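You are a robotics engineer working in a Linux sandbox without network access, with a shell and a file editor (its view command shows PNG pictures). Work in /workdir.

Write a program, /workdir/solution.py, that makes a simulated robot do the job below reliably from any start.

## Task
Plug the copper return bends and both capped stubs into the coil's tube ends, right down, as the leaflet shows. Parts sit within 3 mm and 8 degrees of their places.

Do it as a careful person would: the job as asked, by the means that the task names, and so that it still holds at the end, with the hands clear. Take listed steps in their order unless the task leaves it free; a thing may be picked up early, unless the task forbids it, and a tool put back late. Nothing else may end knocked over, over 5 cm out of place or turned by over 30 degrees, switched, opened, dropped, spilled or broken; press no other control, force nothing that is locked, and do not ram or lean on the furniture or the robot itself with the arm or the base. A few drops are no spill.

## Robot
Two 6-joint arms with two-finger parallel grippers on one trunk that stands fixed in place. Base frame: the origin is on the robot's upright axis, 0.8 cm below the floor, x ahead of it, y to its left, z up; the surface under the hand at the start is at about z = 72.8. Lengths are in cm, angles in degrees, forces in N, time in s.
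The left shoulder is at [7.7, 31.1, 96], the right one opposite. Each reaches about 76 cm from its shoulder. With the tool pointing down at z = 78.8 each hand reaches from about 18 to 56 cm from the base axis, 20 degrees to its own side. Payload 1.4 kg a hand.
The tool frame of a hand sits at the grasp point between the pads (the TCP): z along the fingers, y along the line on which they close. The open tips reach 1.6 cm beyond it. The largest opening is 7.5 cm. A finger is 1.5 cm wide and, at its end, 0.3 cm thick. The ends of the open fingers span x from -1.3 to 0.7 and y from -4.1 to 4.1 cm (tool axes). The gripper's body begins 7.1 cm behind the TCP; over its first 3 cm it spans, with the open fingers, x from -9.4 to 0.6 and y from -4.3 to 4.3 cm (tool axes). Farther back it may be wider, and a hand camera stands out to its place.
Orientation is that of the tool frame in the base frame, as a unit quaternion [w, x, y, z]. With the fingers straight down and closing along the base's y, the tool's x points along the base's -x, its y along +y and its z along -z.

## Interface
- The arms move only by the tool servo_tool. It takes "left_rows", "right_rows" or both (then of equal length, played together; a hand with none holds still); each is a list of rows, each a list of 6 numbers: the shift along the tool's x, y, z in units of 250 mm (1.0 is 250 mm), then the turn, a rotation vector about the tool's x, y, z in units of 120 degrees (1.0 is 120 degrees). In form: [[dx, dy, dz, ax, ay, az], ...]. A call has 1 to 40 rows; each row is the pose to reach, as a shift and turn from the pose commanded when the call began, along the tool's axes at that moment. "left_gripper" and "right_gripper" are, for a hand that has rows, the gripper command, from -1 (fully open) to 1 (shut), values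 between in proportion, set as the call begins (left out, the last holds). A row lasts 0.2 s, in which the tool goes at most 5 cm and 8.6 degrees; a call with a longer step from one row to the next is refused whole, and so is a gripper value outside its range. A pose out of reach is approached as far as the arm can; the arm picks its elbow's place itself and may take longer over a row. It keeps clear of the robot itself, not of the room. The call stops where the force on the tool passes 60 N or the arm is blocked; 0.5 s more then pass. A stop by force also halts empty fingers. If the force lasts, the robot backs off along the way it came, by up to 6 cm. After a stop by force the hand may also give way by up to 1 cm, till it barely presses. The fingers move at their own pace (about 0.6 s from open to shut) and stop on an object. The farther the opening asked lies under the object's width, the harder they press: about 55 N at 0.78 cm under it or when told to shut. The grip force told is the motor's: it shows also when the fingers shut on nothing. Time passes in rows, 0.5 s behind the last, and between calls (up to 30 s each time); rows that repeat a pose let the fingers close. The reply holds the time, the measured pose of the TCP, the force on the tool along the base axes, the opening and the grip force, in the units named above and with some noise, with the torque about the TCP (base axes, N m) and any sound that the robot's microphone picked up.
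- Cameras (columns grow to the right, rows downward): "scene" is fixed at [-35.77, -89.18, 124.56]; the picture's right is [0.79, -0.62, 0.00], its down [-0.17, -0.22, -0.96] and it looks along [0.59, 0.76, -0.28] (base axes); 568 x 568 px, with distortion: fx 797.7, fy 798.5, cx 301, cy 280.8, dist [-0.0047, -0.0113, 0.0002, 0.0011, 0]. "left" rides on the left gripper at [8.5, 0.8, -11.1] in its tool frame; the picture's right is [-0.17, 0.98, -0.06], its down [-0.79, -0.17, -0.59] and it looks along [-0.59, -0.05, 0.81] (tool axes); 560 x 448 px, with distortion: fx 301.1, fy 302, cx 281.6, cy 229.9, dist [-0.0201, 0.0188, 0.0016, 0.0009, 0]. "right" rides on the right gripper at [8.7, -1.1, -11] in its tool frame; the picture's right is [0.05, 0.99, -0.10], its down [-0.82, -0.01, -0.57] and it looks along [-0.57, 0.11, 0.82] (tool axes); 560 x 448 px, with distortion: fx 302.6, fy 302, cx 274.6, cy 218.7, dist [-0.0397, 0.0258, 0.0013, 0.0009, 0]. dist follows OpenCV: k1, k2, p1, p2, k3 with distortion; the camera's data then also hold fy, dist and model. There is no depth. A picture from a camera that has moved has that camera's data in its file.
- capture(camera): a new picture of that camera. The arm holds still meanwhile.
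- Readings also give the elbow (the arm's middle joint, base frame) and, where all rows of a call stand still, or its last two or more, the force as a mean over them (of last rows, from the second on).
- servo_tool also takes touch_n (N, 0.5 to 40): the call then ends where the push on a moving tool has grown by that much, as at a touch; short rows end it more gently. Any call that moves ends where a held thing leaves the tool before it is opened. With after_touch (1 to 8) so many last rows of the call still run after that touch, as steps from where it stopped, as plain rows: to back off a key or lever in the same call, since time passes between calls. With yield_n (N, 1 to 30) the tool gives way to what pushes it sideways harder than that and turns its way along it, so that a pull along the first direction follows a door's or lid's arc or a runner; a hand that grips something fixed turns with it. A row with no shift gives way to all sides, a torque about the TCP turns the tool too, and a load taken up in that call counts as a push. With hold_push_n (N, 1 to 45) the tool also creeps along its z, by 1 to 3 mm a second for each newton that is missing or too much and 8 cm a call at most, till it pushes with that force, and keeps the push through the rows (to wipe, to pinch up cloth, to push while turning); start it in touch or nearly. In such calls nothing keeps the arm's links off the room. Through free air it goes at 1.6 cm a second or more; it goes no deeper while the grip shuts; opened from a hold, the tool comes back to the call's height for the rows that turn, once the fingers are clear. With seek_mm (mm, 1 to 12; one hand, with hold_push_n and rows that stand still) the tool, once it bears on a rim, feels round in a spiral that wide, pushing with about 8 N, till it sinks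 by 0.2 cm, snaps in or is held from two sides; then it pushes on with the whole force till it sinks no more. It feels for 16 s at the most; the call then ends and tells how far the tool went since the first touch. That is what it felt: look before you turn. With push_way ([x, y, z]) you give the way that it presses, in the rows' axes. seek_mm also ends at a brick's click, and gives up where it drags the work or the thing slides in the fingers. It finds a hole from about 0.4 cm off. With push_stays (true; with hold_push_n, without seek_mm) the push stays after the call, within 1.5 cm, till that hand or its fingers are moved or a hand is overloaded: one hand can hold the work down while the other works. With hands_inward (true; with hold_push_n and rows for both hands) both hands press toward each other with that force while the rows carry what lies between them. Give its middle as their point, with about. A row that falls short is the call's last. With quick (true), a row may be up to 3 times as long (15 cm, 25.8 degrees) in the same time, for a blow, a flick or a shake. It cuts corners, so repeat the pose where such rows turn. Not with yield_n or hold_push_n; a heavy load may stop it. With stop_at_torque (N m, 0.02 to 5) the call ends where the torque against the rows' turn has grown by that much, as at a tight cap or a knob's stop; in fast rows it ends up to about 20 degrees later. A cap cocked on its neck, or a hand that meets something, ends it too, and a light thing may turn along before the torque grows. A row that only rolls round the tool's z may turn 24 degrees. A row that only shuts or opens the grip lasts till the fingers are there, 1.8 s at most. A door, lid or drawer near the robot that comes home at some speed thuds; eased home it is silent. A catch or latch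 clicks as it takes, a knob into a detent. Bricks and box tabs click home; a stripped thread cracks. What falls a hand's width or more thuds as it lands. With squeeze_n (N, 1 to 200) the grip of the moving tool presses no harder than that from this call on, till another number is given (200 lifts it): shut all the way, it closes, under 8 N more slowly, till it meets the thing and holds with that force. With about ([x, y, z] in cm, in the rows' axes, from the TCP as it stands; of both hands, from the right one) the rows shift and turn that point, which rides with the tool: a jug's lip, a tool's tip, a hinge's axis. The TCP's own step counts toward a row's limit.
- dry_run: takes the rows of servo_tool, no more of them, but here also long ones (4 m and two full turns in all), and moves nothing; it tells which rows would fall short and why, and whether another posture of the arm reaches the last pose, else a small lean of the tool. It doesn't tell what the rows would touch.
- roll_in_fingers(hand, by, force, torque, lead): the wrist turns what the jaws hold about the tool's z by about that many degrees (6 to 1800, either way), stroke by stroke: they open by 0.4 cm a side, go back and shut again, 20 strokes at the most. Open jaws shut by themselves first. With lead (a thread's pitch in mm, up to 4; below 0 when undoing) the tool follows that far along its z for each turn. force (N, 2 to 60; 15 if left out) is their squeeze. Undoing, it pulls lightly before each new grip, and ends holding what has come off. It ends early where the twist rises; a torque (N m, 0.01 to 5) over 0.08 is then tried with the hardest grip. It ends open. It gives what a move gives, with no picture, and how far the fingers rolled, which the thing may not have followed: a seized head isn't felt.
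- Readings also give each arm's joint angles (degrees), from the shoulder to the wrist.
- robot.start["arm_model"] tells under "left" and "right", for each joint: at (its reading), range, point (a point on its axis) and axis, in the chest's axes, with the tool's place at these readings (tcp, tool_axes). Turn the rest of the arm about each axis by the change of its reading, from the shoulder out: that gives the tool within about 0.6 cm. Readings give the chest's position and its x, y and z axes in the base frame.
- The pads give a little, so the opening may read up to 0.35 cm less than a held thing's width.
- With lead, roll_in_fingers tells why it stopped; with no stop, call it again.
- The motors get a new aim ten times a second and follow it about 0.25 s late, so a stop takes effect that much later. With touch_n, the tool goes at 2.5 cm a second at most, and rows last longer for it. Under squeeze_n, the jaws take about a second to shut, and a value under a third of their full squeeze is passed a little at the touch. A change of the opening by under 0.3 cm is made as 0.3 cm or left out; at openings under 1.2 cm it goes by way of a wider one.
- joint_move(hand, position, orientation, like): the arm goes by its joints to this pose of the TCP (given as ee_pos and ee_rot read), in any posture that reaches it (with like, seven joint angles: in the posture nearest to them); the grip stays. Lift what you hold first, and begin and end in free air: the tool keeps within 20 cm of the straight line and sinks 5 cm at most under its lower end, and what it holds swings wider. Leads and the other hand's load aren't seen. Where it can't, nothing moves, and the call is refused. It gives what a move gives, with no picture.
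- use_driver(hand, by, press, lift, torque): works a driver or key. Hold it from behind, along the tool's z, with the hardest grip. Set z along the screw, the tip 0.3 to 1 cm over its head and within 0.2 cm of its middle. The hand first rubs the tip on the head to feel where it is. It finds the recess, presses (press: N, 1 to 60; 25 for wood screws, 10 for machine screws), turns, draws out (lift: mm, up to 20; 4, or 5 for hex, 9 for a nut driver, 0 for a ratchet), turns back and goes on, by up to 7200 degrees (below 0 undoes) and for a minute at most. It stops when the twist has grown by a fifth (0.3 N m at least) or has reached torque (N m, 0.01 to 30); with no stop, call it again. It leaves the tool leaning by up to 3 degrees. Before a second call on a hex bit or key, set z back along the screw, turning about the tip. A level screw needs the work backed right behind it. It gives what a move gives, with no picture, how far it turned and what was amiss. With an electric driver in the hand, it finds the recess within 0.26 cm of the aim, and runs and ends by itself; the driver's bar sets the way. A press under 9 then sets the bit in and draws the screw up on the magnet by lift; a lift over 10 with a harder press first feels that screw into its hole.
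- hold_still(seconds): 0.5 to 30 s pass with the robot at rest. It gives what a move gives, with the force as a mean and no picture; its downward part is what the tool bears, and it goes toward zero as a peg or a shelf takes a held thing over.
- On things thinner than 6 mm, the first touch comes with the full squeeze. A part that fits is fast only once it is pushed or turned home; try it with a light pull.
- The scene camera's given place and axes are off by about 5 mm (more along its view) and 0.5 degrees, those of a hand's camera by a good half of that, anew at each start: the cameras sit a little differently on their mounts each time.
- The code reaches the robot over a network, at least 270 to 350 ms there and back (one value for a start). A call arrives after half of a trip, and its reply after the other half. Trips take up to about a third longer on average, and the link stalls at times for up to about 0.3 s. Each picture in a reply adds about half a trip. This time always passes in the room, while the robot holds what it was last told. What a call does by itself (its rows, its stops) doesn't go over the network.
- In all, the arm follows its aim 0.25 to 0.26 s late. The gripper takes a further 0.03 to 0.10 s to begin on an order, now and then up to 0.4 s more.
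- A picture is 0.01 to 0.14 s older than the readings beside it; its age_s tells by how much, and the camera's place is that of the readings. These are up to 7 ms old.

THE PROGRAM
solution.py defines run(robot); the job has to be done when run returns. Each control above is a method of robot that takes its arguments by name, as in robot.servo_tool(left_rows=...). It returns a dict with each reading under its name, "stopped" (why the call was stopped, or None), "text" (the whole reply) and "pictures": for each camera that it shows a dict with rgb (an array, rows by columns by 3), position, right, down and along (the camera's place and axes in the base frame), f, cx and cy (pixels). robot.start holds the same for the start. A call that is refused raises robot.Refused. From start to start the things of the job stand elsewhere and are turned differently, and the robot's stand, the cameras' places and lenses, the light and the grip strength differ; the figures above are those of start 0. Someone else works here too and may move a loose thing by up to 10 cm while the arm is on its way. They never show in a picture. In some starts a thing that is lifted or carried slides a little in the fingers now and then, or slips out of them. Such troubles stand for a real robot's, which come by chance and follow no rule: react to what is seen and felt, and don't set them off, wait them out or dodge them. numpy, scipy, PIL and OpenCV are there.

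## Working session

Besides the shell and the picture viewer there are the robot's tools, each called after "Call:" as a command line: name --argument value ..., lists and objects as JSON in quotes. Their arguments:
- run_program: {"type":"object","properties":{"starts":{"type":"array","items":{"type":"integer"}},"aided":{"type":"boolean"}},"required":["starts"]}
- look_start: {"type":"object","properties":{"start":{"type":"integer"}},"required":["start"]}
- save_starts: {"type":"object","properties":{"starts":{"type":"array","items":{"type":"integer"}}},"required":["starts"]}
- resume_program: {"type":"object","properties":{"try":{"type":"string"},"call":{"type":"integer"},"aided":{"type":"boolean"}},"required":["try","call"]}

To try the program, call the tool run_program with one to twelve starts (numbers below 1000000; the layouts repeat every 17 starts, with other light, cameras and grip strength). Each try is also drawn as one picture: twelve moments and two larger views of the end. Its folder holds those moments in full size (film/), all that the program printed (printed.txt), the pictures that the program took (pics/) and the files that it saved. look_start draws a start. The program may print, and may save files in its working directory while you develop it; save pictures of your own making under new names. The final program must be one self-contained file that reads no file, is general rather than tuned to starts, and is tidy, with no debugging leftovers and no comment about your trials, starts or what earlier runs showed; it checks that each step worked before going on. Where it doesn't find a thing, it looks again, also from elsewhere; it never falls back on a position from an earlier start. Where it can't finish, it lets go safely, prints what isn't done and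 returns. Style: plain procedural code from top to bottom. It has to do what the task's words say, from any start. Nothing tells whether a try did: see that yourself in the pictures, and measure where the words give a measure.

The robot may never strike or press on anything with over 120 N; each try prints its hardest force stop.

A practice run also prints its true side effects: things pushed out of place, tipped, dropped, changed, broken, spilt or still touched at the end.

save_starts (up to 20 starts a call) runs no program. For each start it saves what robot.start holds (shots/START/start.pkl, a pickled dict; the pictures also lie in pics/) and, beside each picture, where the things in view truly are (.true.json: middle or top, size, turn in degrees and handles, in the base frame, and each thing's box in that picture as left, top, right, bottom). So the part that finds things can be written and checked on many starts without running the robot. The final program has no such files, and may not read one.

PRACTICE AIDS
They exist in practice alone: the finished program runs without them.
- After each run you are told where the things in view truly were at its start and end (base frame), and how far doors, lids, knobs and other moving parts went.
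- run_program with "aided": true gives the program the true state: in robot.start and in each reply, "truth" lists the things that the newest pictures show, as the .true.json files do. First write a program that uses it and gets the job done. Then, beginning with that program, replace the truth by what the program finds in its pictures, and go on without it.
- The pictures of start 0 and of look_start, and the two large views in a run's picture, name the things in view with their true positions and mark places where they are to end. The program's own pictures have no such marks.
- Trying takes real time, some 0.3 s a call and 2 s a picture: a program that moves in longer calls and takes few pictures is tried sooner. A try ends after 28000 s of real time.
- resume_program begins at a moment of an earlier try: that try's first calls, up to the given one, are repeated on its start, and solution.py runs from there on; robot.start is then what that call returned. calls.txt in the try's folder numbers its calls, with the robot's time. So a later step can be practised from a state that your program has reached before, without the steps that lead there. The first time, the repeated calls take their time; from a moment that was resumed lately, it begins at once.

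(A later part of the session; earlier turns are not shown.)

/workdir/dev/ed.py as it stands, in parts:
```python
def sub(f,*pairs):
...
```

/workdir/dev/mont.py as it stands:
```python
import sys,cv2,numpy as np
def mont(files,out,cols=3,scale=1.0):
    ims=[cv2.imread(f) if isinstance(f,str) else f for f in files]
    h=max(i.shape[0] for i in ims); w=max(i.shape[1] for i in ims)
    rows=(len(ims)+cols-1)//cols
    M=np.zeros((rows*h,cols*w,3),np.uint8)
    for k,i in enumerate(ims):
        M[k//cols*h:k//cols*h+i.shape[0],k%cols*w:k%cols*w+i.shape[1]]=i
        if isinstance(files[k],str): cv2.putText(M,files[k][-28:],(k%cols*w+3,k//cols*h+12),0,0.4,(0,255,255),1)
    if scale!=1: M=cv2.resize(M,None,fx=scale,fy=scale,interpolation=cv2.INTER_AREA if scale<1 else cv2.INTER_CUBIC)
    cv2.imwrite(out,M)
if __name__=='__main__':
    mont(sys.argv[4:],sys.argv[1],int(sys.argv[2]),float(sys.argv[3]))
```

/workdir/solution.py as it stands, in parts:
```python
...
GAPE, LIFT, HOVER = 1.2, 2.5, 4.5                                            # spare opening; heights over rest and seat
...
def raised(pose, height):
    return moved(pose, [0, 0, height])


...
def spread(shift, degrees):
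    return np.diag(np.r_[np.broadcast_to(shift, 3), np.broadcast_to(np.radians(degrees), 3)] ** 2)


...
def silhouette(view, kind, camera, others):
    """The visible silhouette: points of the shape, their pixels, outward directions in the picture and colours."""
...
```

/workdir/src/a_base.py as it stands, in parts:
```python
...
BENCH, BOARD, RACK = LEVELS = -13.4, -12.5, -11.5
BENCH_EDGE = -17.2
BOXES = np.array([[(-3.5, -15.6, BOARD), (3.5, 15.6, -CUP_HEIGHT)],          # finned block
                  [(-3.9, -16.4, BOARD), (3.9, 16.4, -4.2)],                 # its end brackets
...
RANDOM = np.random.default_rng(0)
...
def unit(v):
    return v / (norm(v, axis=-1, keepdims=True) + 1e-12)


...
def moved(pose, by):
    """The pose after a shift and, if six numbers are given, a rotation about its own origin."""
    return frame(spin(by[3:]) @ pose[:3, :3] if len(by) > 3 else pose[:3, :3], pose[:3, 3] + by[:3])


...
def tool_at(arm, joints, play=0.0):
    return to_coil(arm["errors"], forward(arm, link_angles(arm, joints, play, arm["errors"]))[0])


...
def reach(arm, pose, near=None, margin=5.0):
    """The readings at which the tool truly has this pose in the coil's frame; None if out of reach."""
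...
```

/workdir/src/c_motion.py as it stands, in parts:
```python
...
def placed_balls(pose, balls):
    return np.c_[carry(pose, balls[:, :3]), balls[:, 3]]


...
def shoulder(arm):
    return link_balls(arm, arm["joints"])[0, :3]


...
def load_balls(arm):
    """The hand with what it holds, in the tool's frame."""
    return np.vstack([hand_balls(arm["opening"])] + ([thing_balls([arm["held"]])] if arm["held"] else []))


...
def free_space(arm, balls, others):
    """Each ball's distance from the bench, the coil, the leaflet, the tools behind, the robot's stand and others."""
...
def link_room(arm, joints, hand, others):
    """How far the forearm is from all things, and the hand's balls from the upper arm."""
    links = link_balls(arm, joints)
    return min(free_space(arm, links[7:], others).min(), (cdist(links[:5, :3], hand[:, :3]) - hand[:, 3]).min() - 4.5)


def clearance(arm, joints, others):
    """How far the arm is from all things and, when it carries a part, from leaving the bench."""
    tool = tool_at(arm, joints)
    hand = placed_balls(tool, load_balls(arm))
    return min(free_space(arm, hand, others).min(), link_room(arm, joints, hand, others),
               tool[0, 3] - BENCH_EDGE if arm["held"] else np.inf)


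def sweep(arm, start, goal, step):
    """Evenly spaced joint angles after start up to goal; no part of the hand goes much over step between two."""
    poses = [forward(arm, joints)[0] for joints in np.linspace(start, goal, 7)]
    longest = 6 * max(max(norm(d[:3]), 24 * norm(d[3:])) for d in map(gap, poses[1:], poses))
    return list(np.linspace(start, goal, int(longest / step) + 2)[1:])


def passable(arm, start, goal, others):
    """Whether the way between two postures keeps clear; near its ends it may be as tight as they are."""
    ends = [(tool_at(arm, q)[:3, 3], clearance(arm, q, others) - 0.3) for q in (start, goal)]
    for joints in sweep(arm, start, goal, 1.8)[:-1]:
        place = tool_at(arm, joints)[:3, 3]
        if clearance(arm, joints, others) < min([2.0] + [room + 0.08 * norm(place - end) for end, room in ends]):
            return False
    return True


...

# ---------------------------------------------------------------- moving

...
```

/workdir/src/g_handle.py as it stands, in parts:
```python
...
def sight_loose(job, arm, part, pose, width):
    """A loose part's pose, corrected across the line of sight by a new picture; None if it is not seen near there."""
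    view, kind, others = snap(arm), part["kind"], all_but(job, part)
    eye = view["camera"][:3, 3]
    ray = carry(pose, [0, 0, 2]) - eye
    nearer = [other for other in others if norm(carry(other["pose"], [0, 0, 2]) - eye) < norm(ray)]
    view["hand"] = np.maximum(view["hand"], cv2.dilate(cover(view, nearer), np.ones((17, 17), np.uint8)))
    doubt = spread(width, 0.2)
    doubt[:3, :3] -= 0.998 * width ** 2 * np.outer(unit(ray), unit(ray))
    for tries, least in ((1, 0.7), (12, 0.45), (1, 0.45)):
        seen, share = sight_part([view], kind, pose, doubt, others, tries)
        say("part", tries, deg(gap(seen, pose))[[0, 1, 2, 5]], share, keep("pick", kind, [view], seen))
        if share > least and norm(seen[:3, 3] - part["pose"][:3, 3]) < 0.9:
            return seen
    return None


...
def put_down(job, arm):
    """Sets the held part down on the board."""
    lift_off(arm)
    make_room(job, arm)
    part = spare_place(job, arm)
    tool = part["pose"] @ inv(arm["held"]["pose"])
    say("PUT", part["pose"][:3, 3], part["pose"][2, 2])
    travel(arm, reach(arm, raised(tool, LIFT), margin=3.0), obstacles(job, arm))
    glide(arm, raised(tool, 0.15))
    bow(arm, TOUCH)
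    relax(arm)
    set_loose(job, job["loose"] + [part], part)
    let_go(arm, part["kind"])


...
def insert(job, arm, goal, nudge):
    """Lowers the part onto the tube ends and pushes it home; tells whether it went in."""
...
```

```bash
cd /workdir && for s in 51 53 54 56; do echo "=== $s"; grep -E "DROP|FOUND|PLAN|SETBACK|PUT|on coil" runs/019_start$s/note.txt | cut -c1-330 | head -48; done
```

```text
=== 51
[77] FOUND ('y', [-11.9, -20.9, -12.5], 1.0, 0.88) ('b', [-11.9, -25.3, -12.5], 1.0, 0.96) ('b', [2.4, 23.0, -12.5], 1.0, 0.92) ('b', [-2.5, -23.2, -12.5], 1.0, 0.92) ('b', [2.2, -23.1, -12.5], 1.0, 0.92) ('b', [-11.9, 23.0, -12.5], 1.0, 0.93) ('b', [-2.4, 23.0, -12.5], 1.0, 0.92) ('b', [-4.9, 28.1, -12.5], 1.0, 0.89) ('b', [-10
[77] PLAN 0 bend left [ -5.  28. -12.] 1.00 (24, 12, 0, np.float64(1.3)) 0.82 1.04
[115] PLAN 1 bend left [ -2.  23. -12.] 1.00 (0, 27, 0, np.float64(1.4)) 1.81 1.97
[154] PLAN 2 bend right [ -2. -23. -12.] 1.00 (0, 27, 0, np.float64(1.4)) 0.91 1.29
[204] PLAN 3 bend left [-12.  23. -12.] 1.00 (0, 12, 0, np.float64(1.4)) 1.16 2.12
[221] DROP bend 31 31 [-1.53  8.28  3.62]
[223] SETBACK the part slipped out of the fingers
[263] FOUND ('b', [-11.9, -25.4, -12.5], 1.0, 0.98) ('y', [-11.9, -21.0, -12.5], 1.0, 0.9) ('b', [2.4, 23.0, -12.5], 1.0, 0.93) ('b', [2.2, -23.2, -12.5], 1.0, 0.94) ('b', [-10.4, -31.1, -13.4], 1.0, 0.93)
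[263] PLAN 4 bend left [  2.  23. -12.] 1.00 (0, 27, 0, np.float64(1.4)) 2.56 1.61
[329] PLAN 5 bend right [  2. -23. -12.] 1.00 (0, 27, 0, np.float64(1.4)) 0.92 1.36
[347] DROP bend 2 19 [  2.51 -23.17  -7.32]
[349] SETBACK the part slipped out of the fingers
[390] FOUND ('b', [-11.9, -25.4, -12.5], 1.0, 0.95) ('y', [-11.9, -21.0, -12.5], 1.0, 0.89) ('b', [-1.1, -43.6, -12.8], -0.0, 0.85) ('b', [-10.3, -31.0, -13.4], 1.0, 0.93)
[390] PLAN 5 bend right [-10. -31. -13.] 1.00 (-79, 57, -44, np.float64(0.4)) 3.45 2.75
[432] PLAN 6 bend right [ -1. -44. -13.] -0.00 (79, 27, -22, np.float64(0.4)) 1.70 6.17
[449] SETBACK the part slipped out of the fingers
[489] FOUND ('y', [-11.9, -21.0, -12.5], 1.0, 0.89) ('b', [-11.8, -25.3, -12.5], 1.0, 0.97) ('b', [8.3, -24.4, -11.9], -0.0, 0.6)
[489] PLAN 6 bend right [  8. -24. -12.] -0.00 (-79, 12, -22, np.float64(0.4)) 15.94 inf
[505] SETBACK a grip missed its part
[545] FOUND ('y', [-11.8, -20.9, -12.5], 1.0, 0.86) ('b', [-11.8, -25.5, -12.5], 1.0, 0.95) ('b', [9.2, -25.2, -11.9], -0.0, 0.63)
[545] SETBACK no part can be gripped
[583] FOUND ('y', [-11.8, -20.9, -12.5], 1.0, 0.9) ('b', [-11.8, -25.4, -12.5], 1.0, 0.95) ('b', [9.2, -25.1, -11.9], -0.0, 0.56)
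[583] SETBACK no part can be gripped
[621] FOUND ('y', [-11.8, -20.9, -12.5], 1.0, 0.89) ('b', [-11.8, -25.4, -12.5], 1.0, 0.95) ('b', [9.3, -25.0, -11.9], -0.0, 0.59)
[621] SETBACK no part can be gripped
[659] FOUND ('y', [-11.7, -20.9, -12.5], 1.0, 0.89) ('b', [-11.8, -25.4, -12.5], 1.0, 0.96) ('b', [9.1, -25.1, -11.9], -0.0, 0.6)
[659] SETBACK no part can be gripped
=== 53
[75] FOUND ('b', [-14.4, -26.4, -12.5], 1.0, 0.95) ('y', [-10.5, -15.9, -12.5], 1.0, 0.87) ('b', [2.4, 23.2, -12.5], 1.0, 0.95) ('b', [-2.4, 23.2, -12.5], 1.0, 0.95) ('b', [-11.9, 23.1, -12.5], 1.0, 0.94) ('b', [2.2, -23.1, -12.5], 1.0, 0.94) ('b', [-7.2, 23.2, -12.5], 1.0, 0.93) ('b', [-9.3, -27.9, -12.5], 1.0, 0.88) ('b', [-11
[75] PLAN 0 bend left [ -7.  23. -12.] 1.00 (24, 12, 0, np.float64(1.3)) 1.18 1.06
[113] PLAN 1 bend left [  2.  23. -12.] 1.00 (24, 27, 0, np.float64(1.2)) 1.17 0.99
[130] DROP bend 8 18 [11.   15.26  5.47]
[132] SETBACK the part slipped out of the fingers
[171] FOUND ('b', [-14.4, -26.5, -12.5], 1.0, 0.94) ('y', [-10.5, -16.0, -12.5], 1.0, 0.86) ('b', [-2.5, 23.2, -12.5], 1.0, 0.94) ('b', [-11.9, 23.2, -12.5], 1.0, 0.93) ('b', [2.3, -23.2, -12.5], 1.0, 0.94) ('b', [-9.3, -28.0, -12.5], 1.0, 0.89) ('b', [-10.8, -33.2, -13.4], 1.0, 0.88)
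[171] FOUND ('b', [-14.4, -26.5, -12.5], 1.0, 0.94) ('y', [-10.5, -16.0, -12.5], 1.0, 0.86) ('b', [-2.5, 23.2, -12.5], 1.0, 0.94) ('b', [-11.9, 23.2, -12.5], 1.0, 0.93) ('b', [2.3, -23.2, -12.5], 1.0, 0.94) ('b', [-9.3, -28.0, -12.5], 1.0, 0.89) ('b', [-10.8, -33.2, -13.4], 1.0, 0.88)
[205] FOUND ('b', [-14.4, -26.5, -12.5], 1.0, 0.94) ('y', [-10.4, -16.0, -12.5], 1.0, 0.89) ('b', [-2.5, 23.2, -12.5], 1.0, 0.94) ('b', [-11.9, 23.2, -12.5], 1.0, 0.93) ('b', [2.6, -23.4, -12.5], 1.0, 0.88) ('b', [-9.2, -28.1, -12.5], 1.0, 0.87) ('b', [-10.8, -33.3, -13.4], 1.0, 0.93)
[205] FOUND ('b', [-14.4, -26.5, -12.5], 1.0, 0.94) ('y', [-10.4, -16.0, -12.5], 1.0, 0.89) ('b', [-2.5, 23.2, -12.5], 1.0, 0.94) ('b', [-11.9, 23.2, -12.5], 1.0, 0.93) ('b', [2.6, -23.4, -12.5], 1.0, 0.88) ('b', [-9.2, -28.1, -12.5], 1.0, 0.87) ('b', [-10.8, -33.3, -13.4], 1.0, 0.93)
[205] on coil [ 1.32  6.21 -1.2 ] 0.99 0.97 0.00
[205] PLAN 1 bend right [  3. -23. -12.] 1.00 (-24, 27, 0, np.float64(1.2)) 1.99 1.20
[252] PLAN 2 bend right [-11. -33. -13.] 1.00 (-24, -3, 0, np.float64(1.5)) 1.71 1.68
[289] PLAN 3 bend left [ -2.  23. -12.] 1.00 (0, 27, 0, np.float64(1.4)) 1.04 1.51
[343] PLAN 4 bend left [-12.  23. -12.] 1.00 (0, 27, 0, np.float64(1.4)) 1.04 1.74
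[382] PLAN 5 bend right [ -9. -28. -12.] 1.00 (0, 27, 0, np.float64(1.4)) 1.14 3.33
[398] DROP bend 12 19 [ -9.03 -11.37   6.9 ]
[400] SETBACK the part slipped out of the fingers
[441] FOUND ('b', [-14.4, -26.5, -12.5], 1.0, 0.96) ('y', [-10.4, -16.1, -12.5], 1.0, 0.82) ('b', [-6.2, -7.5, -11.9], 0.0, 0.55)
[441] FOUND ('b', [-14.4, -26.5, -12.5], 1.0, 0.96) ('y', [-10.4, -16.1, -12.5], 1.0, 0.82) ('b', [-6.2, -7.5, -11.9], 0.0, 0.55)
[475] FOUND ('b', [-14.4, -26.4, -12.5], 1.0, 0.95) ('y', [-10.4, -16.0, -12.5], 1.0, 0.88) ('b', [-6.2, -7.6, -11.5], -0.0, 0.72)
[475] FOUND ('b', [-14.4, -26.4, -12.5], 1.0, 0.95) ('y', [-10.4, -16.0, -12.5], 1.0, 0.88) ('b', [-6.2, -7.6, -11.5], -0.0, 0.72)
[475] on coil [ 1.57 -8.25 -1.13] 0.99 0.98 0.00
[475] PLAN 5 bend left [ -6.  -8. -12.] -0.00 (-90, 27, 22, np.float64(0.5)) 2.69 inf
[489] PUT [ -7.16   5.93 -11.9 ] 0.00
[495] PLAN 5 bend right [ -7.   6. -12.] 0.00 (-79, 27, -22, np.float64(0.4)) 3.81 2.57
[501] SETBACK a part is not where it was seen
[542] FOUND ('b', [-14.4, -26.5, -12.5], 1.0, 0.92) ('y', [-10.5, -15.9, -12.5], 1.0, 0.84) ('b', [-7.3, 6.7, -11.9], -0.0, 0.85)
[542] FOUND ('b', [-14.4, -26.5, -12.5], 1.0, 0.92) ('y', [-10.5, -15.9, -12.5], 1.0, 0.84) ('b', [-7.3, 6.7, -11.9], -0.0, 0.85)
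[576] FOUND ('b', [-14.4, -26.4, -12.5], 1.0, 0.93) ('y', [-10.5, -15.9, -12.5], 1.0, 0.89) ('b', [-7.3, 6.7, -11.9], -0.0, 0.85)
[576] FOUND ('b', [-14.4, -26.4, -12.5], 1.0, 0.93) ('y', [-10.5, -15.9, -12.5], 1.0, 0.89) ('b', [-7.3, 6.7, -11.9], -0.0, 0.85)
[576] on coil [ 1.56 -8.3  -1.15] 0.99 0.99 0.00
[576] PLAN 5 bend right [ -7.   7. -12.] -0.00 (-79, 27, -22, np.float64(0.4)) 4.70 2.57
[628] SETBACK no part for the next place was found
[668] FOUND ('b', [-14.4, -26.4, -12.5], 1.0, 0.96) ('y', [-10.5, -16.0, -12.5], 1.0, 0.83)
[668] FOUND ('b', [-14.4, -26.4, -12.5], 1.0, 0.96) ('y', [-10.5, -16.0, -12.5], 1.0, 0.83)
[702] FOUND ('b', [-14.4, -26.4, -12.5], 1.0, 0.96) ('y', [-10.5, -15.9, -12.5], 1.0, 0.82)
[702] FOUND ('b', [-14.4, -26.4, -12.5], 1.0, 0.96) ('y', [-10.5, -15.9, -12.5], 1.0, 0.82)
[702] on coil [ 1.58 -8.07 -1.13] 1.00 0.98 0.00
[702] SETBACK no part for the next place was found
[740] FOUND ('b', [-14.4, -26.3, -12.5], 1.0, 0.95) ('y', [-10.4, -16.0, -12.5], 1.0, 0.83)
[740] FOUND ('b', [-14.4, -26.3, -12.5], 1.0, 0.95) ('y', [-10.4, -16.0, -12.5], 1.0, 0.83)
[774] FOUND ('b', [-14.3, -26.4, -12.5], 1.0, 0.95) ('y', [-10.4, -16.0, -12.5], 1.0, 0.83)
[774] FOUND ('b', [-14.3, -26.4, -12.5], 1.0, 0.95) ('y', [-10.4, -16.0, -12.5], 1.0, 0.83)
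[774] on coil [-1.89 -6.38 -1.18] 0.99 0.95 0.00
[774] SETBACK no part for the next place was found
[812] FOUND ('b', [-14.3, -26.4, -12.5], 1.0, 0.96) ('y', [-10.4, -16.0, -12.5], 1.0, 0.84)
[812] FOUND ('b', [-14.3, -26.4, -12.5], 1.0, 0.96) ('y', [-10.4, -16.0, -12.5], 1.0, 0.84)
[846] FOUND ('b', [-14.3, -26.3, -12.5], 1.0, 0.94) ('y', [-10.4, -16.0, -12.5], 1.0, 0.88)
=== 54
[77] FOUND ('y', [-13.6, -16.0, -12.5], 1.0, 0.88) ('b', [-12.9, -27.3, -12.5], 1.0, 0.9) ('b', [-2.5, -23.1, -12.5], 1.0, 0.93) ('b', [2.2, -23.2, -12.5], 1.0, 0.95) ('b', [-7.1, 23.0, -12.5], 1.0, 0.94) ('b', [-2.4, 23.0, -12.5], 1.0, 0.91) ('b', [-12.9, 17.6, -12.5], 1.0, 0.87) ('b', [-5.8, -29.5, -12.8], -0.0, 0.88) ('b', [4
[77] PLAN 0 bend left [-13.  18. -12.] 1.00 (-36, -18, 0, np.float64(1.8)) 2.02 2.41
[120] PLAN 1 bend left [ -2.  23. -12.] 1.00 (36, 12, 0, np.float64(1.2)) 1.96 1.08
[154] PLAN 2 bend right [  2. -23. -12.] 1.00 (-24, 27, 0, np.float64(1.2)) 1.12 1.24
[196] PLAN 3 bend left [  4.  28. -13.] 1.00 (0, 12, 0, np.float64(1.4)) 0.89 1.38
[240] PLAN 4 bend left [ -7.  23. -12.] 1.00 (0, 12, 0, np.float64(1.4)) 1.34 1.51
[255] DROP bend 9 34 [-7.85 16.62 -4.75]
[257] SETBACK the part slipped out of the fingers
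[296] FOUND ('y', [-13.6, -16.1, -12.5], 1.0, 0.89) ('b', [-12.9, -27.4, -12.5], 1.0, 0.91) ('b', [-2.5, -23.2, -12.5], 1.0, 0.95) ('b', [-5.9, -29.6, -12.8], -0.0, 0.88) ('b', [-11.0, 11.2, -11.9], 0.0, 0.75)
[296] PLAN 4 bend right [ -3. -23. -12.] 1.00 (-24, 27, 0, np.float64(1.2)) 1.48 1.71
[352] PLAN 5 bend right [ -6. -30. -13.] -0.00 (-79, 12, 0, np.float64(0.4)) 1.82 2.28
[367] DROP bend 7 35 [  5.   -22.68  -2.63]
[369] SETBACK the part slipped out of the fingers
[409] FOUND ('y', [-13.6, -16.1, -12.5], 1.0, 0.88) ('b', [-12.9, -27.4, -12.5], 1.0, 0.89) ('b', [4.6, -31.2, -12.8], -0.0, 0.9) ('b', [-11.0, 11.2, -11.9], -0.0, 0.72)
[409] PLAN 5 bend left [-11.  11. -12.] -0.00 (90, 42, 22, np.float64(0.5)) 2.60 inf
[421] PUT [ -9.47   7.16 -11.9 ] 0.00
[421] SETBACK there is no clear way
[421] PUT [ -8.6    0.76 -11.9 ] 0.00
[421] SETBACK there is no clear way
[421] PUT [ -7.87  15.99 -11.9 ] 0.00
[421] SETBACK there is no clear way
[421] PUT [ -9.69   7.24 -11.9 ] 0.00
[421] SETBACK there is no clear way
[421] PUT [ -8.49  13.88 -11.9 ] 0.00
[466] FOUND ('b', [-13.0, -27.4, -12.5], 1.0, 0.92) ('y', [-13.6, -16.1, -12.5], 1.0, 0.86) ('b', [4.7, -31.2, -12.8], -0.0, 0.88) ('b', [-9.1, 14.1, -11.9], -0.0, 0.83)
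[466] PLAN 5 bend left [ -9.  14. -12.] -0.00 (79, -3, 0, np.float64(0.4)) 2.38 5.32
[471] SETBACK a part is not where it was seen
=== 56
[78] FOUND ('b', [-14.2, -27.6, -12.5], 1.0, 0.94) ('y', [-14.1, -21.6, -12.5], 1.0, 0.89) ('b', [2.5, 23.2, -12.5], 1.0, 0.87) ('b', [-6.5, -30.6, -13.4], 1.0, 0.94) ('b', [-2.4, -23.1, -12.5], 1.0, 0.87) ('b', [-2.4, 23.1, -12.5], 1.0, 0.91) ('b', [3.0, -30.6, -13.4], 1.0, 0.93) ('b', [-13.0, 15.1, -12.5], 1.0, 0.87) ('b', [-9
[78] PLAN 0 bend left [-13.  15. -12.] 1.00 (-24, -3, 0, np.float64(1.5)) 0.82 1.57
[93] DROP bend 13 16 [-2.5  10.5   4.83]
[95] SETBACK the part slipped out of the fingers
[134] FOUND ('y', [-14.2, -21.7, -12.5], 1.0, 0.89) ('b', [-14.3, -27.6, -12.5], 1.0, 0.93) ('b', [-6.5, -30.7, -13.4], 1.0, 0.94) ('b', [2.5, 23.1, -12.5], 1.0, 0.86) ('b', [-2.3, -23.1, -12.5], 1.0, 0.86) ('b', [-2.4, 23.1, -12.5], 1.0, 0.91) ('b', [3.0, -30.7, -13.4], 1.0, 0.95) ('b', [-10.5, 15.8, -12.5], 1.0, 0.78) ('b', [-
[134] PLAN 0 bend left [  2.  23. -13.] 1.00 (-24, -18, 0, np.float64(1.9)) 1.81 1.79
[200] PLAN 1 bend left [ -2. -23. -13.] 1.00 (36, 12, 0, np.float64(1.2)) 1.75 0.96
[241] PLAN 2 bend left [ -8.   7. -12.] -0.00 (90, 42, 0, np.float64(0.5)) 1.55 inf
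[255] PUT [ -8.61   3.89 -11.9 ] 0.00
[256] DROP bend 14 14 [-8.83  3.92 -9.69]
[258] SETBACK the part slipped out of the fingers
[297] FOUND ('y', [-14.1, -21.6, -12.5], 1.0, 0.89) ('b', [-14.2, -27.7, -12.5], 1.0, 0.93) ('b', [-2.4, 23.1, -12.5], 1.0, 0.93) ('b', [-6.5, -30.7, -13.4], 1.0, 0.94) ('b', [2.9, -30.8, -13.4], 1.0, 0.94) ('b', [-10.4, 15.8, -12.5], 1.0, 0.81) ('b', [-8.7, 4.2, -11.9], 0.0, 0.73)
[297] PLAN 2 bend right [ -6. -31. -13.] 1.00 (-36, 42, 0, np.float64(1.1)) 1.46 1.14
[343] PLAN 3 bend left [ -2.  23. -12.] 1.00 (-24, -3, 0, np.float64(1.5)) 1.06 1.48
[392] PLAN 4 bend left [-10.  16. -13.] 1.00 (24, 12, 0, np.float64(1.3)) 0.84 0.92
[433] PLAN 5 bend left [ -9.   4. -12.] 0.00 (79, 27, -22, np.float64(0.4)) 2.08 2.23
[529] PLAN 6 bend right [  3. -31. -13.] 1.00 (36, 12, 0, np.float64(1.2)) 0.74 1.23
[568] PLAN 7 blue left [-14. -28. -13.] 1.00 (0, 32, 0, 1.4) 1.35 0.69
[584] DROP blue 11 25 [  7.54 -15.25   4.15]
[586] SETBACK the part slipped out of the fingers
[626] FOUND ('y', [-14.1, -21.7, -12.5], 1.0, 0.87)
[626] FOUND ('y', [-14.1, -21.7, -12.5], 1.0, 0.87)
[660] FOUND ('y', [-14.1, -21.7, -12.5], 1.0, 0.9) ('b', [6.8, -15.1, -12.6], 0.09, 0.83)
[660] SETBACK no part can be gripped
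[698] FOUND ('y', [-14.1, -21.7, -12.5], 1.0, 0.87)
[698] FOUND ('y', [-14.1, -21.7, -12.5], 1.0, 0.87)
[732] FOUND ('y', [-14.1, -21.7, -12.5], 1.0, 0.91)
[732] FOUND ('y', [-14.1, -21.7, -12.5], 1.0, 0.91)
[732] on coil [-3.11  6.98  2.65] -0.56 0.61 0.02
[732] SETBACK no part for the next place was found
[770] FOUND ('y', [-14.1, -21.6, -12.5], 1.0, 0.89)
[770] FOUND ('y', [-14.1, -21.6, -12.5], 1.0, 0.89)
[804] FOUND ('y', [-14.1, -21.7, -12.5], 1.0, 0.91)
[804] FOUND ('y', [-14.1, -21.7, -12.5], 1.0, 0.91)
[804] on coil [1.57 6.21 2.14] -0.47 0.66 0.01
[804] SETBACK no part for the next place was found
[842] FOUND ('y', [-14.1, -21.7, -12.5], 1.0, 0.87)
[842] FOUND ('y', [-14.1, -21.7, -12.5], 1.0, 0.87)
[876] FOUND ('y', [-14.1, -21.7, -12.5], 1.0, 0.91)
[876] FOUND ('y', [-14.1, -21.7, -12.5], 1.0, 0.91)
[876] on coil [-2.13  8.48  2.25] -0.58 0.78 0.02
[876] SETBACK no part for the next place was found
[914] FOUND ('y', [-14.1, -21.7, -12.5], 1.0, 0.89)
[914] FOUND ('y', [-14.1, -21.7, -12.5], 1.0, 0.89)
[948] FOUND ('y', [-14.1, -21.7, -12.5], 1.0, 0.92)
[948] FOUND ('y', [-14.1, -21.7, -12.5], 1.0, 0.92)
[948] on coil [0.78 5.64 2.41] -0.50 0.76 0.01
[948] SETBACK no part for the next place was found
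```

```bash
cd /workdir && for s in 54; do echo "=== $s"; grep -E "DROP|PLAN|SETBACK|PUT|part " runs/019_start$s/note.txt | cut -c1-200 | tail -22; done; for s in 57 66; do echo "=== $s"; grep -E "DROP|PLAN|SETBACK|PUT" runs/019_start$s/note.txt | cut -c1-200 | head -30; done; sed -n '/^\[432\] PLAN/,/^\[449\]/p' runs/019_start51/note.txt | cut -c1-200
```

```text
=== 54
[361] part 1 [-0.   -0.02  0.    0.09] 0.95
[367] DROP bend 7 35 [  5.   -22.68  -2.63]
[369] SETBACK the part slipped out of the fingers
[409] PLAN 5 bend left [-11.  11. -12.] -0.00 (90, 42, 22, np.float64(0.5)) 2.60 inf
[412] part 1 [ 0.02  0.03 -0.02 -0.08] 0.90
[414] part 1 [-0.05 -0.02 -0.01 -0.12] 0.85
[416] part 1 [-0.01  0.01 -0.03 -0.09] 0.87
[421] PUT [ -9.47   7.16 -11.9 ] 0.00
[421] SETBACK there is no clear way
[421] PUT [ -8.6    0.76 -11.9 ] 0.00
[421] SETBACK there is no clear way
[421] PUT [ -7.87  15.99 -11.9 ] 0.00
[421] SETBACK there is no clear way
[421] PUT [ -9.69   7.24 -11.9 ] 0.00
[421] SETBACK there is no clear way
[421] PUT [ -8.49  13.88 -11.9 ] 0.00
[466] PLAN 5 bend left [ -9.  14. -12.] -0.00 (79, -3, 0, np.float64(0.4)) 2.38 5.32
[469] part 1 [ 0.07  0.04  0.03 -0.  ] 0.91
[471] part 1 [0. 0. 0. 0.] 0.00
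[471] part 12 [ 1.71  0.57  0.92 -0.01] 0.00
[471] part 1 [0. 0. 0. 0.] 0.00
[471] SETBACK a part is not where it was seen
=== 57
[75] PLAN 0 bend left [-12.  28. -12.] 1.00 (24, 27, 0, np.float64(1.2)) 1.13 1.14
[127] PLAN 1 bend right [-12.  23. -12.] 1.00 (0, 42, 0, np.float64(1.4)) 1.53 1.32
[175] PLAN 2 bend right [ -7. -23. -12.] 1.00 (0, -18, 0, np.float64(2.1)) 0.98 2.11
[191] DROP bend 13 17 [  0.03 -16.89   4.86]
[193] SETBACK the part slipped out of the fingers
[267] PLAN 2 bend right [ -3. -23. -12.] 1.00 (-24, 27, 0, np.float64(1.2)) 2.50 0.91
[307] PLAN 3 bend left [  1.  29. -13.] 1.00 (24, 12, 0, np.float64(1.3)) 0.80 1.40
[349] PLAN 4 bend right [ -2. -22. -11.] -0.00 (-90, 42, 62, np.float64(0.5)) 2.38 inf
[364] PUT [ -9.71  -6.03 -11.9 ] 0.00
[365] DROP bend 15 33 [ -9.08 -16.72   3.42]
[367] SETBACK the part slipped out of the fingers
[442] PLAN 4 bend right [  2. -23. -12.] 1.00 (0, 27, 0, np.float64(1.4)) 1.78 1.80
[481] PLAN 5 bend left [ -5.  32. -13.] -0.00 (90, 12, 0, np.float64(0.5)) 1.44 2.88
[542] SETBACK no part for the next place was found
[616] SETBACK no part for the next place was found
[688] SETBACK no part for the next place was found
[760] SETBACK no part for the next place was found
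[832] SETBACK no part for the next place was found
[904] SETBACK no part for the next place was found
=== 66
[75] PLAN 0 bend left [ -2.  23. -12.] 1.00 (24, 27, 0, np.float64(1.2)) 1.23 1.15
[115] PLAN 1 bend right [ -7.  23. -12.] 1.00 (-24, 27, 0, np.float64(1.2)) 1.83 0.88
[135] DROP bend 7 24 [ 3.5  18.31 -0.01]
[137] SETBACK the part slipped out of the fingers
[178] PLAN 1 bend right [-13.  10. -12.] 1.00 (-24, 27, 0, np.float64(1.2)) 1.73 0.88
[201] DROP bend 4 10 [4.75 0.52 6.54]
[203] SETBACK the part slipped out of the fingers
[277] PLAN 1 bend right [ -2. -28. -12.] 1.00 (-24, 27, 0, np.float64(1.2)) 1.47 0.88
[316] PLAN 2 bend right [  2. -23. -12.] 1.00 (0, 27, 0, np.float64(1.4)) 1.38 1.50
[369] PLAN 3 bend left [  2.  23. -13.] 1.00 (0, 42, 0, np.float64(1.4)) 1.22 1.30
[415] PLAN 4 bend right [ -7. -23. -12.] 1.00 (0, 27, 0, np.float64(1.4)) 1.49 1.42
[464] SETBACK no part can be gripped
[538] SETBACK no part can be gripped
[610] SETBACK no part can be gripped
[682] SETBACK no part can be gripped
[754] SETBACK no part can be gripped
[826] SETBACK no part for the next place was found
[432] PLAN 6 bend right [ -1. -44. -13.] -0.00 (79, 27, -22, np.float64(0.4)) 1.70 6.17
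[435] part 1 [ 0.05  0.04  0.01 -0.02] 0.90
[437] part 1 [-0.03 -0.09  0.05  0.01] 0.91
[439] part 1 [0.03 0.01 0.02 0.02] 0.90
[441] part 1 [-0.04  0.   -0.05  0.05] 0.86
[445] grip 1.22 [ 0.07 -0.08  0.18  0.55 -0.16 -0.16]
[447] TEXT stopped in row 14 (right hand): the held thing left the tool; the commanded pose is now the measured one []
[449] SETBACK the part slipped out of the fingers
```

```bash
cd /workdir && cat dev/t28.py dev/p28.sh dev/fake.py dev/ed.py; ls dev; rm -rf runs/*/pics; du -sh runs
```

```text
import sys,time,traceback;sys.path.insert(0,'dev')
import fake
from fake import *
N=[0,0]
def send(arm,commands,opening=None):
    arm['joints']=arm['command']=commands[-1];N[0]+=1;N[1]+=len(commands)
    if opening is not None: arm['opening']=max(opening,WIDTH[open_seats(job)[0]['kind']] if open_seats(job) else 0)
def follow(arm,path,opening=None,rest=2):
    send(arm,path,opening)
    if arm['held']: X.append(min(tool_at(arm,q)[0,3] for q in path[len(path)//5:]))
    return True
fake.send=send;fake.follow=follow;fake.snap=lambda a:dict(camera=tool_pose(a)@camera_mount(a))
fake.sight_part=lambda v,k,p,*a,**kw:(p,1.);fake.keep=fake.true_off=lambda *a:None;fake.survey=lambda j:None;fake.filled=lambda *a:True;fake.silhouette=lambda *a:[[]]
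def two(job,things):
    if any(a['held'] for a in job['arms']):
        p=things[-1]['pose'][:3,3];e=[(tool_pose(a)@camera_mount(a))[:3,3]-p for a in job['arms']];AN[len(job['seated'])]=(int(np.degrees(np.arccos(unit(e[0])@unit(e[1])))),int(max(map(norm,e))))
    return []
fake.two_views=two;fake.trim=lambda *a:None;fake.bow=lambda a,d,n=1:send(a,[a["joints"]+np.eye(6)[1]*d]);fake.track_coil=lambda *a:True;fake.sight_loose=lambda j,a,p,q,w:q;fake.pull=lambda a:None;fake.push=lambda a,f:send(a,line(a,raised(tool_pose(a),-.2),1));fake.align=lambda j,a,g:send(a,[line(a,g@inv(a["held"]["pose"]),1)[-1]])
for run in sys.argv[1:]:
    A=pickle.load(open(f'runs/{run}/views.pkl','rb'))[1];arms=[A['left'],A['right']];G=[];fake.say=lambda *a:G.append(a);t0=time.time();arms[0]['partner'],arms[1]['partner']=arms[::-1]
    job=dict(arms=arms,loose=pickle.load(open(f'runs/{run}/parts.pkl','rb')),seated=[],seats=[seat_of(s) for s in STEPS]);N[:]=0,0;AN={};X=[]
    for i in range(4):
        try: work(job,i);finish(job);break
        except Setback as e: print('  ',len(job['seated']),e,[f.name for f in traceback.extract_tb(e.__traceback__)][2:],[g[3:7] for g in G if g[0]=='PLAN'][-1])
    print(run[9:],len(job['seated']),int(time.time()-t0),'s',N,'angles',[a for a,d in AN.values()],'far',max(d for a,d in AN.values()),'x',int(min(X)))
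    for g in G:
        if g[0]=='PUT' or g[0]=='PLAN' and (g[-1]+g[-2]>7 or os.environ.get('V')): print('     ',*[round(float(x),1) if isinstance(x,float) else x for x in g])
R=$(ls runs/01[2346]_*/parts.pkl | cut -d/ -f2); echo $R | xargs -n 8 -P2 sh -c 'OMP_NUM_THREADS=1 python3 dev/t28.py "$@" > /tmp/o_$1.txt 2>&1' _; cat /tmp/o_*.txt | sed 's/  */ /g; s/\b0\././g'; rm /tmp/o_*
import pickle,sys,glob,os
import numpy as np,cv2
from mont import mont
np.set_printoptions(precision=2,suppress=True,linewidth=200)
for _f in sorted(glob.glob('src/*.py')): exec(compile(open(_f).read(),_f,'exec'))
class Fake:
    Refused=Exception
    def __init__(s,L): s.start=L[0][2];s.L=L;s.i=0
    def capture(s,camera): return s.L[s.i][2]
def truth_parts(start):
    T={}
    for s in (start%17,start%17+17,start):
      for f in glob.glob(f'shots/{s}/pics/*.true.json'):
        for t in json.load(open(f))['things']: T[(t['name'],)+tuple(np.round(np.array(t['centre'])/3))]=t
    return list(T.values())
import json
def say(*a): print(*['%.2f'%x if isinstance(x,float) else x for x in a])
def deg(g): return np.r_[g[:3],np.degrees(g[3:])]
def overlay(v,things,centre=None,half=60,z=4,full=False):
    if centre is None: centre=project(v,v['camera'],carry(things[0][1],[0,0,2 if things[0][0]=='bend' else 3.5]))
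    x0,y0=np.int32(centre)-half
    if full: x0=y0=0
    im=cv2.warpAffine(v['rgb'][...,::-1],np.float32([[z,0,-x0*z],[0,z,-y0*z]]),(int(560*z),int(448*z)) if full else (int(2*half*z),)*2,flags=cv2.INTER_CUBIC)
    for k,(kind,P,*col) in enumerate(things):
        if 'hand' not in v: v['hand']=np.zeros(v['rgb'].shape[:2],np.float32)
        for p in silhouette(v,kind,inv(P)@v['camera'],0)[1]: cv2.circle(im,tuple(int(a) for a in np.round((p-[x0,y0])*z)),1,col[0] if col else (0,255,0),-1)
    return im
def replay_cmds(L):
    """yields (i, side, commands, joints before, joints after, reply)"""
    rb=Fake(L);A={s:make_arm(rb,s) for s in('left','right')}
    for i,(nm,k,r,t) in enumerate(L):
        if nm=='joint_move' and not isinstance(r,str): a=A[k['hand']];a['command']=a['joints'];note_reply(a,r)
        if nm!='servo_tool' or isinstance(r,str): continue
        s='left' if 'left_rows' in k else 'right';a=A[s];T0=forward(a,a['command'])[0];C=[];q=a['command']
        for row in k[s+'_rows']:
            q=inverse(a,T0@moved(np.eye(4),np.array(row)*ROW_UNITS),q);C.append(q)
        b=a['joints'];c0=a['command'];a['command']=q
        for x in A.values(): note_reply(x,r)
        yield i,s,[c0]+C,b,a['joints'],r
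        if r['stopped']:
            for x in A.values(): x['command']=x['joints']
def dry(logf='runs/009_start17/log.pkl'):
    L=pickle.load(open(logf,'rb'));rb=Fake(L);arms=[make_arm(rb,s) for s in('left','right')];arms[0]['partner'],arms[1]['partner']=arms[::-1]
    def send(arm,commands,opening=None):
        arm['joints']=arm['command']=commands[-1];arm['rows']=len(commands)
        if opening is not None: arm['opening']=max(opening,1.1)
    globals()['send']=send;globals()['snap']=lambda a:dict(camera=tool_pose(a)@camera_mount(a))
    return dict(arms=arms,loose=[],seated=[])
def load_survey(run):
    L=pickle.load(open(f'runs/{run}/log.pkl','rb'));V,A=pickle.load(open(f'runs/{run}/views.pkl','rb'))
    A['left']['partner'],A['right']['partner']=A['right'],A['left']
    for s,v in V: develop(A[s],v);v['side']=s;v['slack']=0
    return [v for s,v in V],A,log_truth(L)
def log_truth(L):
    S={}
    for n,k,r,t in L[:66]:
        if not isinstance(r,str):
            for t in r.get('truth') or []: S[(t['name'],)+tuple(np.round(np.array(t['centre'])))]=t
    c=[t for t in S.values() if 'evap' in t['name']][0];sc=c['size'][0]/32.75
    C=frame(turn('z',c['yaw']+90),np.r_[c['centre'][:2],c['foot_top_z'][1]]);T=[]
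    for t in S.values():
        if ('bend' in t['name'] or 'stub' in t['name']):
            p=carry(inv(C),t['centre'])/sc
            if all(norm(p-u['mid'])>1.5 for u in T): T.append(dict(kind=t['name'].split()[0].replace('return','bend'),mid=p,yaw=t['yaw']-c['yaw'],tilt=t['tilt'],foot=(t['foot_top_z'][0]-C[2,3])/sc,size=np.array(t['size'])/sc))
    return T
def sub(f,*pairs):
    s=open('/workdir/src/'+f).read()
    for a,b in pairs:
        if isinstance(a,tuple):
            i=s.index(a[0]);a=s[i:s.index(a[1],i) if a[1] else None]
        assert s.count(a)==1,(s.count(a),a)
        s=s.replace(a,b)
    open('/workdir/src/'+f,'w').write(s)
base0.py
base1.py
build.sh
devlog.py
ed.py
f_plan.py
fake.py
faults.py
g_handle.py
held.py
k.py
kin.py
logs.py
mont.py
moves.py
n.sh
p24.sh
p27.sh
p28.sh
sq
sum.py
t1.py
t10.py
t11.py
t12.py
t13.py
t14.py
t15.py
t16.py
t17.py
t2.py
t20.py
t21.py
t22.py
t23.py
t24.py
t25.py
t26.py
t27.py
t28.py
t3.py
t30.py
t31.py
t32.py
t33.py
t34.py
t35.py
t36.py
t37.py
t38.py
t39.py
t4.py
t40.py
t41.py
t42.py
t43.py
t44.py
t45.py
t46.py
t47.py
t48.py
t49.py
t5.py
t6.py
t7.py
t8.py
t9.py
vis.py
w.sh
x1.py
x2.py
x3.py
18G	runs
```

```bash
cd /workdir && rm -rf src_019 && cp -r src src_019 && cat > /tmp/e.py <<'EOF'
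import sys; sys.path.insert(0,'/workdir/dev')
from ed import sub
sub('c_motion.py',
(('def clearance(', 'def sweep('), '''def clearance(arm, joints, others):
    """How far the arm and its load are from all things."""
    hand = placed_balls(tool_at(arm, joints), load_balls(arm))
    return min(free_space(arm, hand, others).min(), link_room(arm, joints, hand, others))


def astray(arm, place):
    """How far forward or back a carried part is from the strip of the bench where the hands could take it up again."""
    return place[0] - np.clip(place[0], *STRIP) if arm["held"] else 0


'''),
(('def passable(', '# ---------------------------------------------------------------- moving'), '''def passable(arm, start, goal, others, leash):
    """Whether the way between two postures keeps clear; near its ends it may be as tight as they are."""
    ends = [(tool_at(arm, q)[:3, 3], clearance(arm, q, others) - 0.3) for q in (start, goal)]
    leash += max(abs(astray(arm, end)) for end, _ in ends)
    for joints in sweep(arm, start, goal, 1.8)[:-1]:
        place = tool_at(arm, joints)[:3, 3]
        needed = min([2.0] + [room + 0.08 * norm(place - end) for end, room in ends])
        if abs(astray(arm, place)) > leash or clearance(arm, joints, others) < needed:
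            return False
    return True


def way_points(arm, start, goal, leash):
    """Postures worth trying on the way: above both ends, and scattered between them."""
    poses = []
    for share in RANDOM.uniform(-0.1, 1.1, 60):
        joints = start + share * (goal - start) + RANDOM.normal([0, -0.25, -0.1, 0.1, 0, 0], 0.3) * RANDOM.random()
        poses.append((tool_at(arm, joints), joints))
    for joints, height, pull in product((start, goal), (4, 10, 17, 23), (0, 4, 9, -4)):
        pose = tool_at(arm, joints)
        poses.append((moved(pose, unit((shoulder(arm) - pose[:3, 3]) * [1, 1, 0]) * pull + [0, 0, height]), joints))
    found = []
    for pose, joints in poses:
        off = astray(arm, pose[:3, 3])
        found.append(reach(arm, moved(pose, [np.clip(off, -leash / 2, leash / 2) - off, 0, 0]), joints))
    return [joints for joints in found if joints is not None]


def route(arm, goal, others, leash=1.0):
    """The shortest chain of postures found that leads clear of everything to the goal; None if there is none.

    A carried part strays by more than the leash only where there is no other way.
    """
    stops = [arm["joints"], goal]
    if passable(arm, *stops, others, leash):
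        return stops
    stops += [joints for joints in way_points(arm, *stops, leash) if clearance(arm, joints, others) > 2.3]
    places = np.array(stops) * [5, 5, 4, 2, 2, 1]
    lengths, tried = cdist(places, places) + 0.5, set()
    while len(tried) < 400:
        chain, onward = [0], dijkstra(lengths, indices=1, return_predecessors=True)[1]
        if onward[0] < 0:
            break
        while chain[-1] != 1:
            chain.append(onward[chain[-1]])
        for a, b in set(zip(chain, chain[1:])) - tried:
            tried.add((a, b))
            if not passable(arm, stops[a], stops[b], others, leash):
                lengths[a, b] = lengths[b, a] = 0
                break
        else:
            return [stops[i] for i in chain]
    return route(arm, goal, others, 4 * leash) if leash < 10 else None


'''))
sub('a_base.py', ('BENCH_EDGE = -17.2\n', 'BENCH_EDGE, STRIP = -17.2, (-12, 1.5)\n'))
EOF
python3 /tmp/e.py
sed -i "s|if arm\['held'\]: X.append(min(tool_at(arm,q)\[0,3\] for q in path\[len(path)//5:\]))|if arm['held']: X.extend(tool_at(arm,q)[[0,2],3] for q in path[len(path)//5:])|; s|'x',int(min(X)))|'x',np.int32(np.min(X,0)[0]),np.int32(np.max(X,0)))|" dev/t28.py; time bash dev/p28.sh
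```

```text
0 9 30 s [171, 1196] angles [97, 111, 95, 99, 115, 113, 59, 60, 76] far 36 x -12 [ 3 18]
10 9 32 s [171, 1181] angles [76, 81, 111, 113, 114, 114, 46, 82, 81] far 35 x -15 [ 2 18]
11 9 35 s [173, 1240] angles [85, 87, 92, 82, 86, 92, 35, 56, 59] far 35 x -16 [ 2 17]
12 9 37 s [171, 1245] angles [90, 105, 97, 103, 107, 103, 41, 78, 84] far 36 x -14 [ 3 12]
13 9 37 s [173, 1250] angles [87, 90, 84, 93, 100, 104, 34, 68, 69] far 35 x -14 [ 5 21]
2 9 32 s [170, 1234] angles [94, 102, 100, 105, 102, 111, 46, 82, 67] far 36 x -14 [ 2 17]
3 9 34 s [171, 1320] angles [37, 89, 100, 97, 95, 97, 37, 58, 71] far 36 x -13 [ 3 20]
4 9 33 s [172, 1291] angles [93, 98, 93, 38, 100, 100, 53, 56, 58] far 35 x -15 [ 5 17]
6 9 38 s [175, 1252] angles [105, 109, 50, 101, 100, 81, 43, 80, 84] far 36 x -13 [ 7 15]
8 9 31 s [169, 1218] angles [90, 89, 100, 94, 101, 107, 52, 68, 71] far 36 x -16 [ 3 21]
9 9 31 s [173, 1239] angles [88, 94, 91, 94, 108, 86, 48, 58, 71] far 36 x -14 [ 2 14]
1 9 31 s [171, 1211] angles [100, 103, 99, 106, 116, 105, 41, 82, 72] far 35 x -15 [ 2 16]
15 9 30 s [169, 1221] angles [109, 100, 101, 112, 98, 101, 40, 77, 71] far 35 x -13 [ 2 14]
16 9 31 s [171, 1196] angles [100, 93, 89, 85, 102, 98, 40, 67, 68] far 36 x -14 [ 2 13]
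5 9 35 s [167, 1281] angles [37, 89, 90, 37, 36, 117, 43, 59, 61] far 36 x -14 [ 3 17]
10 9 34 s [171, 1174] angles [76, 81, 111, 113, 114, 114, 46, 82, 81] far 35 x -16 [ 4 18]
14 9 33 s [170, 1331] angles [97, 105, 107, 35, 97, 104, 51, 52, 72] far 35 x -15 [ 2 21]
4 9 32 s [172, 1297] angles [93, 98, 93, 38, 100, 100, 53, 56, 58] far 35 x -15 [ 5 15]
7 9 34 s [171, 1199] angles [82, 106, 101, 91, 107, 104, 40, 75, 66] far 35 x -14 [ 2 15]
18 9 30 s [170, 1190] angles [92, 103, 99, 106, 110, 106, 42, 83, 72] far 35 x -15 [ 3 13]
19 9 31 s [170, 1182] angles [92, 107, 102, 104, 107, 93, 56, 68, 70] far 36 x -14 [ 2 24]
20 9 31 s [171, 1237] angles [92, 102, 101, 37, 94, 97, 40, 55, 69] far 36 x -13 [ 3 16]
 6 no part for the next place was found ['choose'] ('right', array([ -6., -31., -13.]), np.float64(1.0), (-24, 42, 0, np.float64(1.2)))
 6 no part for the next place was found ['choose'] ('right', array([ -6., -31., -13.]), np.float64(1.0), (-24, 42, 0, np.float64(1.2)))
 6 no part for the next place was found ['choose'] ('right', array([ -6., -31., -13.]), np.float64(1.0), (-24, 42, 0, np.float64(1.2)))
 6 no part for the next place was found ['choose'] ('right', array([ -6., -31., -13.]), np.float64(1.0), (-24, 42, 0, np.float64(1.2)))
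22 6 18 s [104, 745] angles [37, 89, 91, 37, 36, 119] far 36 x -13 [ 2 14]
24 9 33 s [170, 1163] angles [95, 98, 98, 97, 107, 100, 41, 75, 66] far 35 x -14 [ 2 19]
26 9 31 s [170, 1177] angles [94, 89, 98, 94, 101, 88, 40, 62, 70] far 36 x -14 [ 3 15]
27 9 33 s [171, 1190] angles [66, 93, 104, 113, 114, 113, 42, 74, 74] far 35 x -15 [ 6 14]
28 9 35 s [172, 1194] angles [88, 88, 93, 82, 87, 93, 34, 54, 56] far 36 x -16 [ 2 18]
31 9 33 s [169, 1305] angles [85, 95, 105, 36, 96, 104, 50, 58, 75] far 35 x -15 [ 3 15]
32 9 32 s [168, 1195] angles [104, 100, 104, 121, 102, 105, 44, 63, 75] far 35 x -13 [ 2 15]
34 9 29 s [170, 1169] angles [101, 115, 105, 100, 113, 105, 60, 62, 78] far 32 x -11 [ 3 14]
real	8m32.311s
user	16m6.777s
sys	0m0.701s
```

```bash
cd /workdir && cat > /tmp/e.py <<'EOF'
import sys; sys.path.insert(0,'/workdir/dev')
from ed import sub
sub('c_motion.py',
('product((start, goal), (4, 10, 17, 23), (0, 4, 9, -4))', 'product((start, goal), (4, 9, 14, 18, 23), (0, 4, 9, -4))'),
('''    A carried part strays by more than the leash only where there is no other way.
''', '''    A carried part is kept low, and strays by more than the leash only where there is no other way.
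'''),
('''    lengths, tried = cdist(places, places) + 0.5, set()
''', '''    heights = np.array([max(0, tool_at(arm, joints)[2, 3] - 7.5) if arm["held"] else 0 for joints in stops])
    lengths, tried = cdist(places, places) + 0.5 + 0.12 * (heights + heights[:, None]), set()
'''))
sub('g_handle.py',
('''    doubt = spread(width, 0.2)
    doubt[:3, :3] -=''', '''    if len(silhouette(view, kind, inv(pose) @ view["camera"], 0)[0]) < 10:      # out of sight, so the grip has to tell
        return pose
    doubt = spread(width, 0.2)
    doubt[:3, :3] -='''),
('reach(arm, raised(tool, LIFT), margin=3.0)', 'reach(arm, raised(tool, LIFT), margin=2.4)'))
EOF
python3 /tmp/e.py; dev/build.sh final; awk 'length>120{print FILENAME": "FNR": "length": "$0}' solution.py; python3 - <<'EOF'
import ast
t=ast.parse(open('/workdir/solution.py').read())
print([n.name for n in t.body if isinstance(n,ast.FunctionDef) and not ast.get_docstring(n)])
# unused locals / globals
src=open('/workdir/solution.py').read()
loads={n.id for n in ast.walk(t) if isinstance(n,ast.Name) and isinstance(n.ctx,ast.Load)}
for n in t.body:
    if isinstance(n,ast.FunctionDef):
        if n.name not in loads: print('unused func',n.name)
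        L={m.id for m in ast.walk(n) if isinstance(m,ast.Name) and isinstance(m.ctx,ast.Load)}
        S={m.id for m in ast.walk(n) if isinstance(m,ast.Name) and isinstance(m.ctx,ast.Store)}|{a.arg for a in n.args.args}
        if S-L-{'_'}: print(n.name,S-L-{'_'})
    elif isinstance(n,ast.Assign):
        for m in ast.walk(n):
            if isinstance(m,ast.Name) and isinstance(m.ctx,ast.Store) and m.id not in loads: print('unused const',m.id)
EOF
```

```text
1701 solution.py
solution.py: 48: 122: FINGER_BALLS = np.array([(0.4, 0.1, 1.35, 0.25), (-0.25, 0.1, 1.0, 0.22), (0.35, 0.25, 0.3, 0.3), (-0.9, 0.15, 0.3, 0.22),
solution.py: 51: 121:                          (-0.1, 0.9, -4.1, 0.9), (-6.5, 0.5, -5.3, 0.7), (-8.7, 0.5, -6.3, 0.9), (-0.4, 1.1, -5.8, 1.3)])
solution.py: 152: 121:                 play=np.zeros(6), friction=np.array([FRICTION, FRICTION]), stiction=np.array([FRICTION, FRICTION]) * 1.4,
solution.py: 556: 122:     cameras = [view["camera"] @ frame(turn("x", a) @ turn("y", b)) for a, b in product(np.arange(-4, 4.1, 0.5), repeat=2)]
solution.py: 694: 122:         return found[1] + 0.4 * np.mean([colour_met(view, kind, found[0], vote) * norm(gap(view["camera"], pose)[:3]) ** 2
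solution.py: 971: 121:         change = solve(slope.T @ slope + np.diag(RELUCTANCE) + 0.02 * np.outer(jacobian[2], jacobian[2]), slope.T @ miss)
solution.py: 1227: 124:     return max(0, gaps[own[:, 1] > 0].min(), gaps[own[:, 1] < 0].min(), (ground(points, boxes, -0.45) - points[:, 2]).max())
solution.py: 1235: 124:     pose, share = sight_part(views, kind, raised(pose, drop), spread((0.3, 0.3, 0.002), (0.02, 0.02, 4)), things, slack=2.5)
solution.py: 1253: 123:         own, taken = (np.array([cover(view, some) for view in showing]) for some in ([dict(kind=kind, pose=pose)], things))
solution.py: 1288: 123:     pose = centre @ frame(turn("x", along)) @ inv(centre) @ frame(rotation, [0, 0, GRIP_HEIGHT[kind]] - rotation @ contact)
['unit', 'spin', 'turn', 'frame', 'squared', 'carry', 'raised', 'backed', 'spread', 'read_pose', 'camera_pose', 'make_arm', 'to_coil', 'to_base', 'tool_at', 'coil_jacobian', 'camera_mount', 'note_joints', 'note_reply', 'ring', 'bend_shape', 'stub_shape', 'project', 'paint', 'finger', 'hand_mask', 'placed_balls', 'hand_balls', 'shoulder', 'thing_balls', 'held_pose', 'all_but', 'open_seats', 'on_coil', 'arm_balls', 'glide', 'relax', 'resting', 'ground', 'bend_grips', 'seat_of', 'pick_holds', 'seat_holds', 'run']
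choose {'rows'}
unused func run
```

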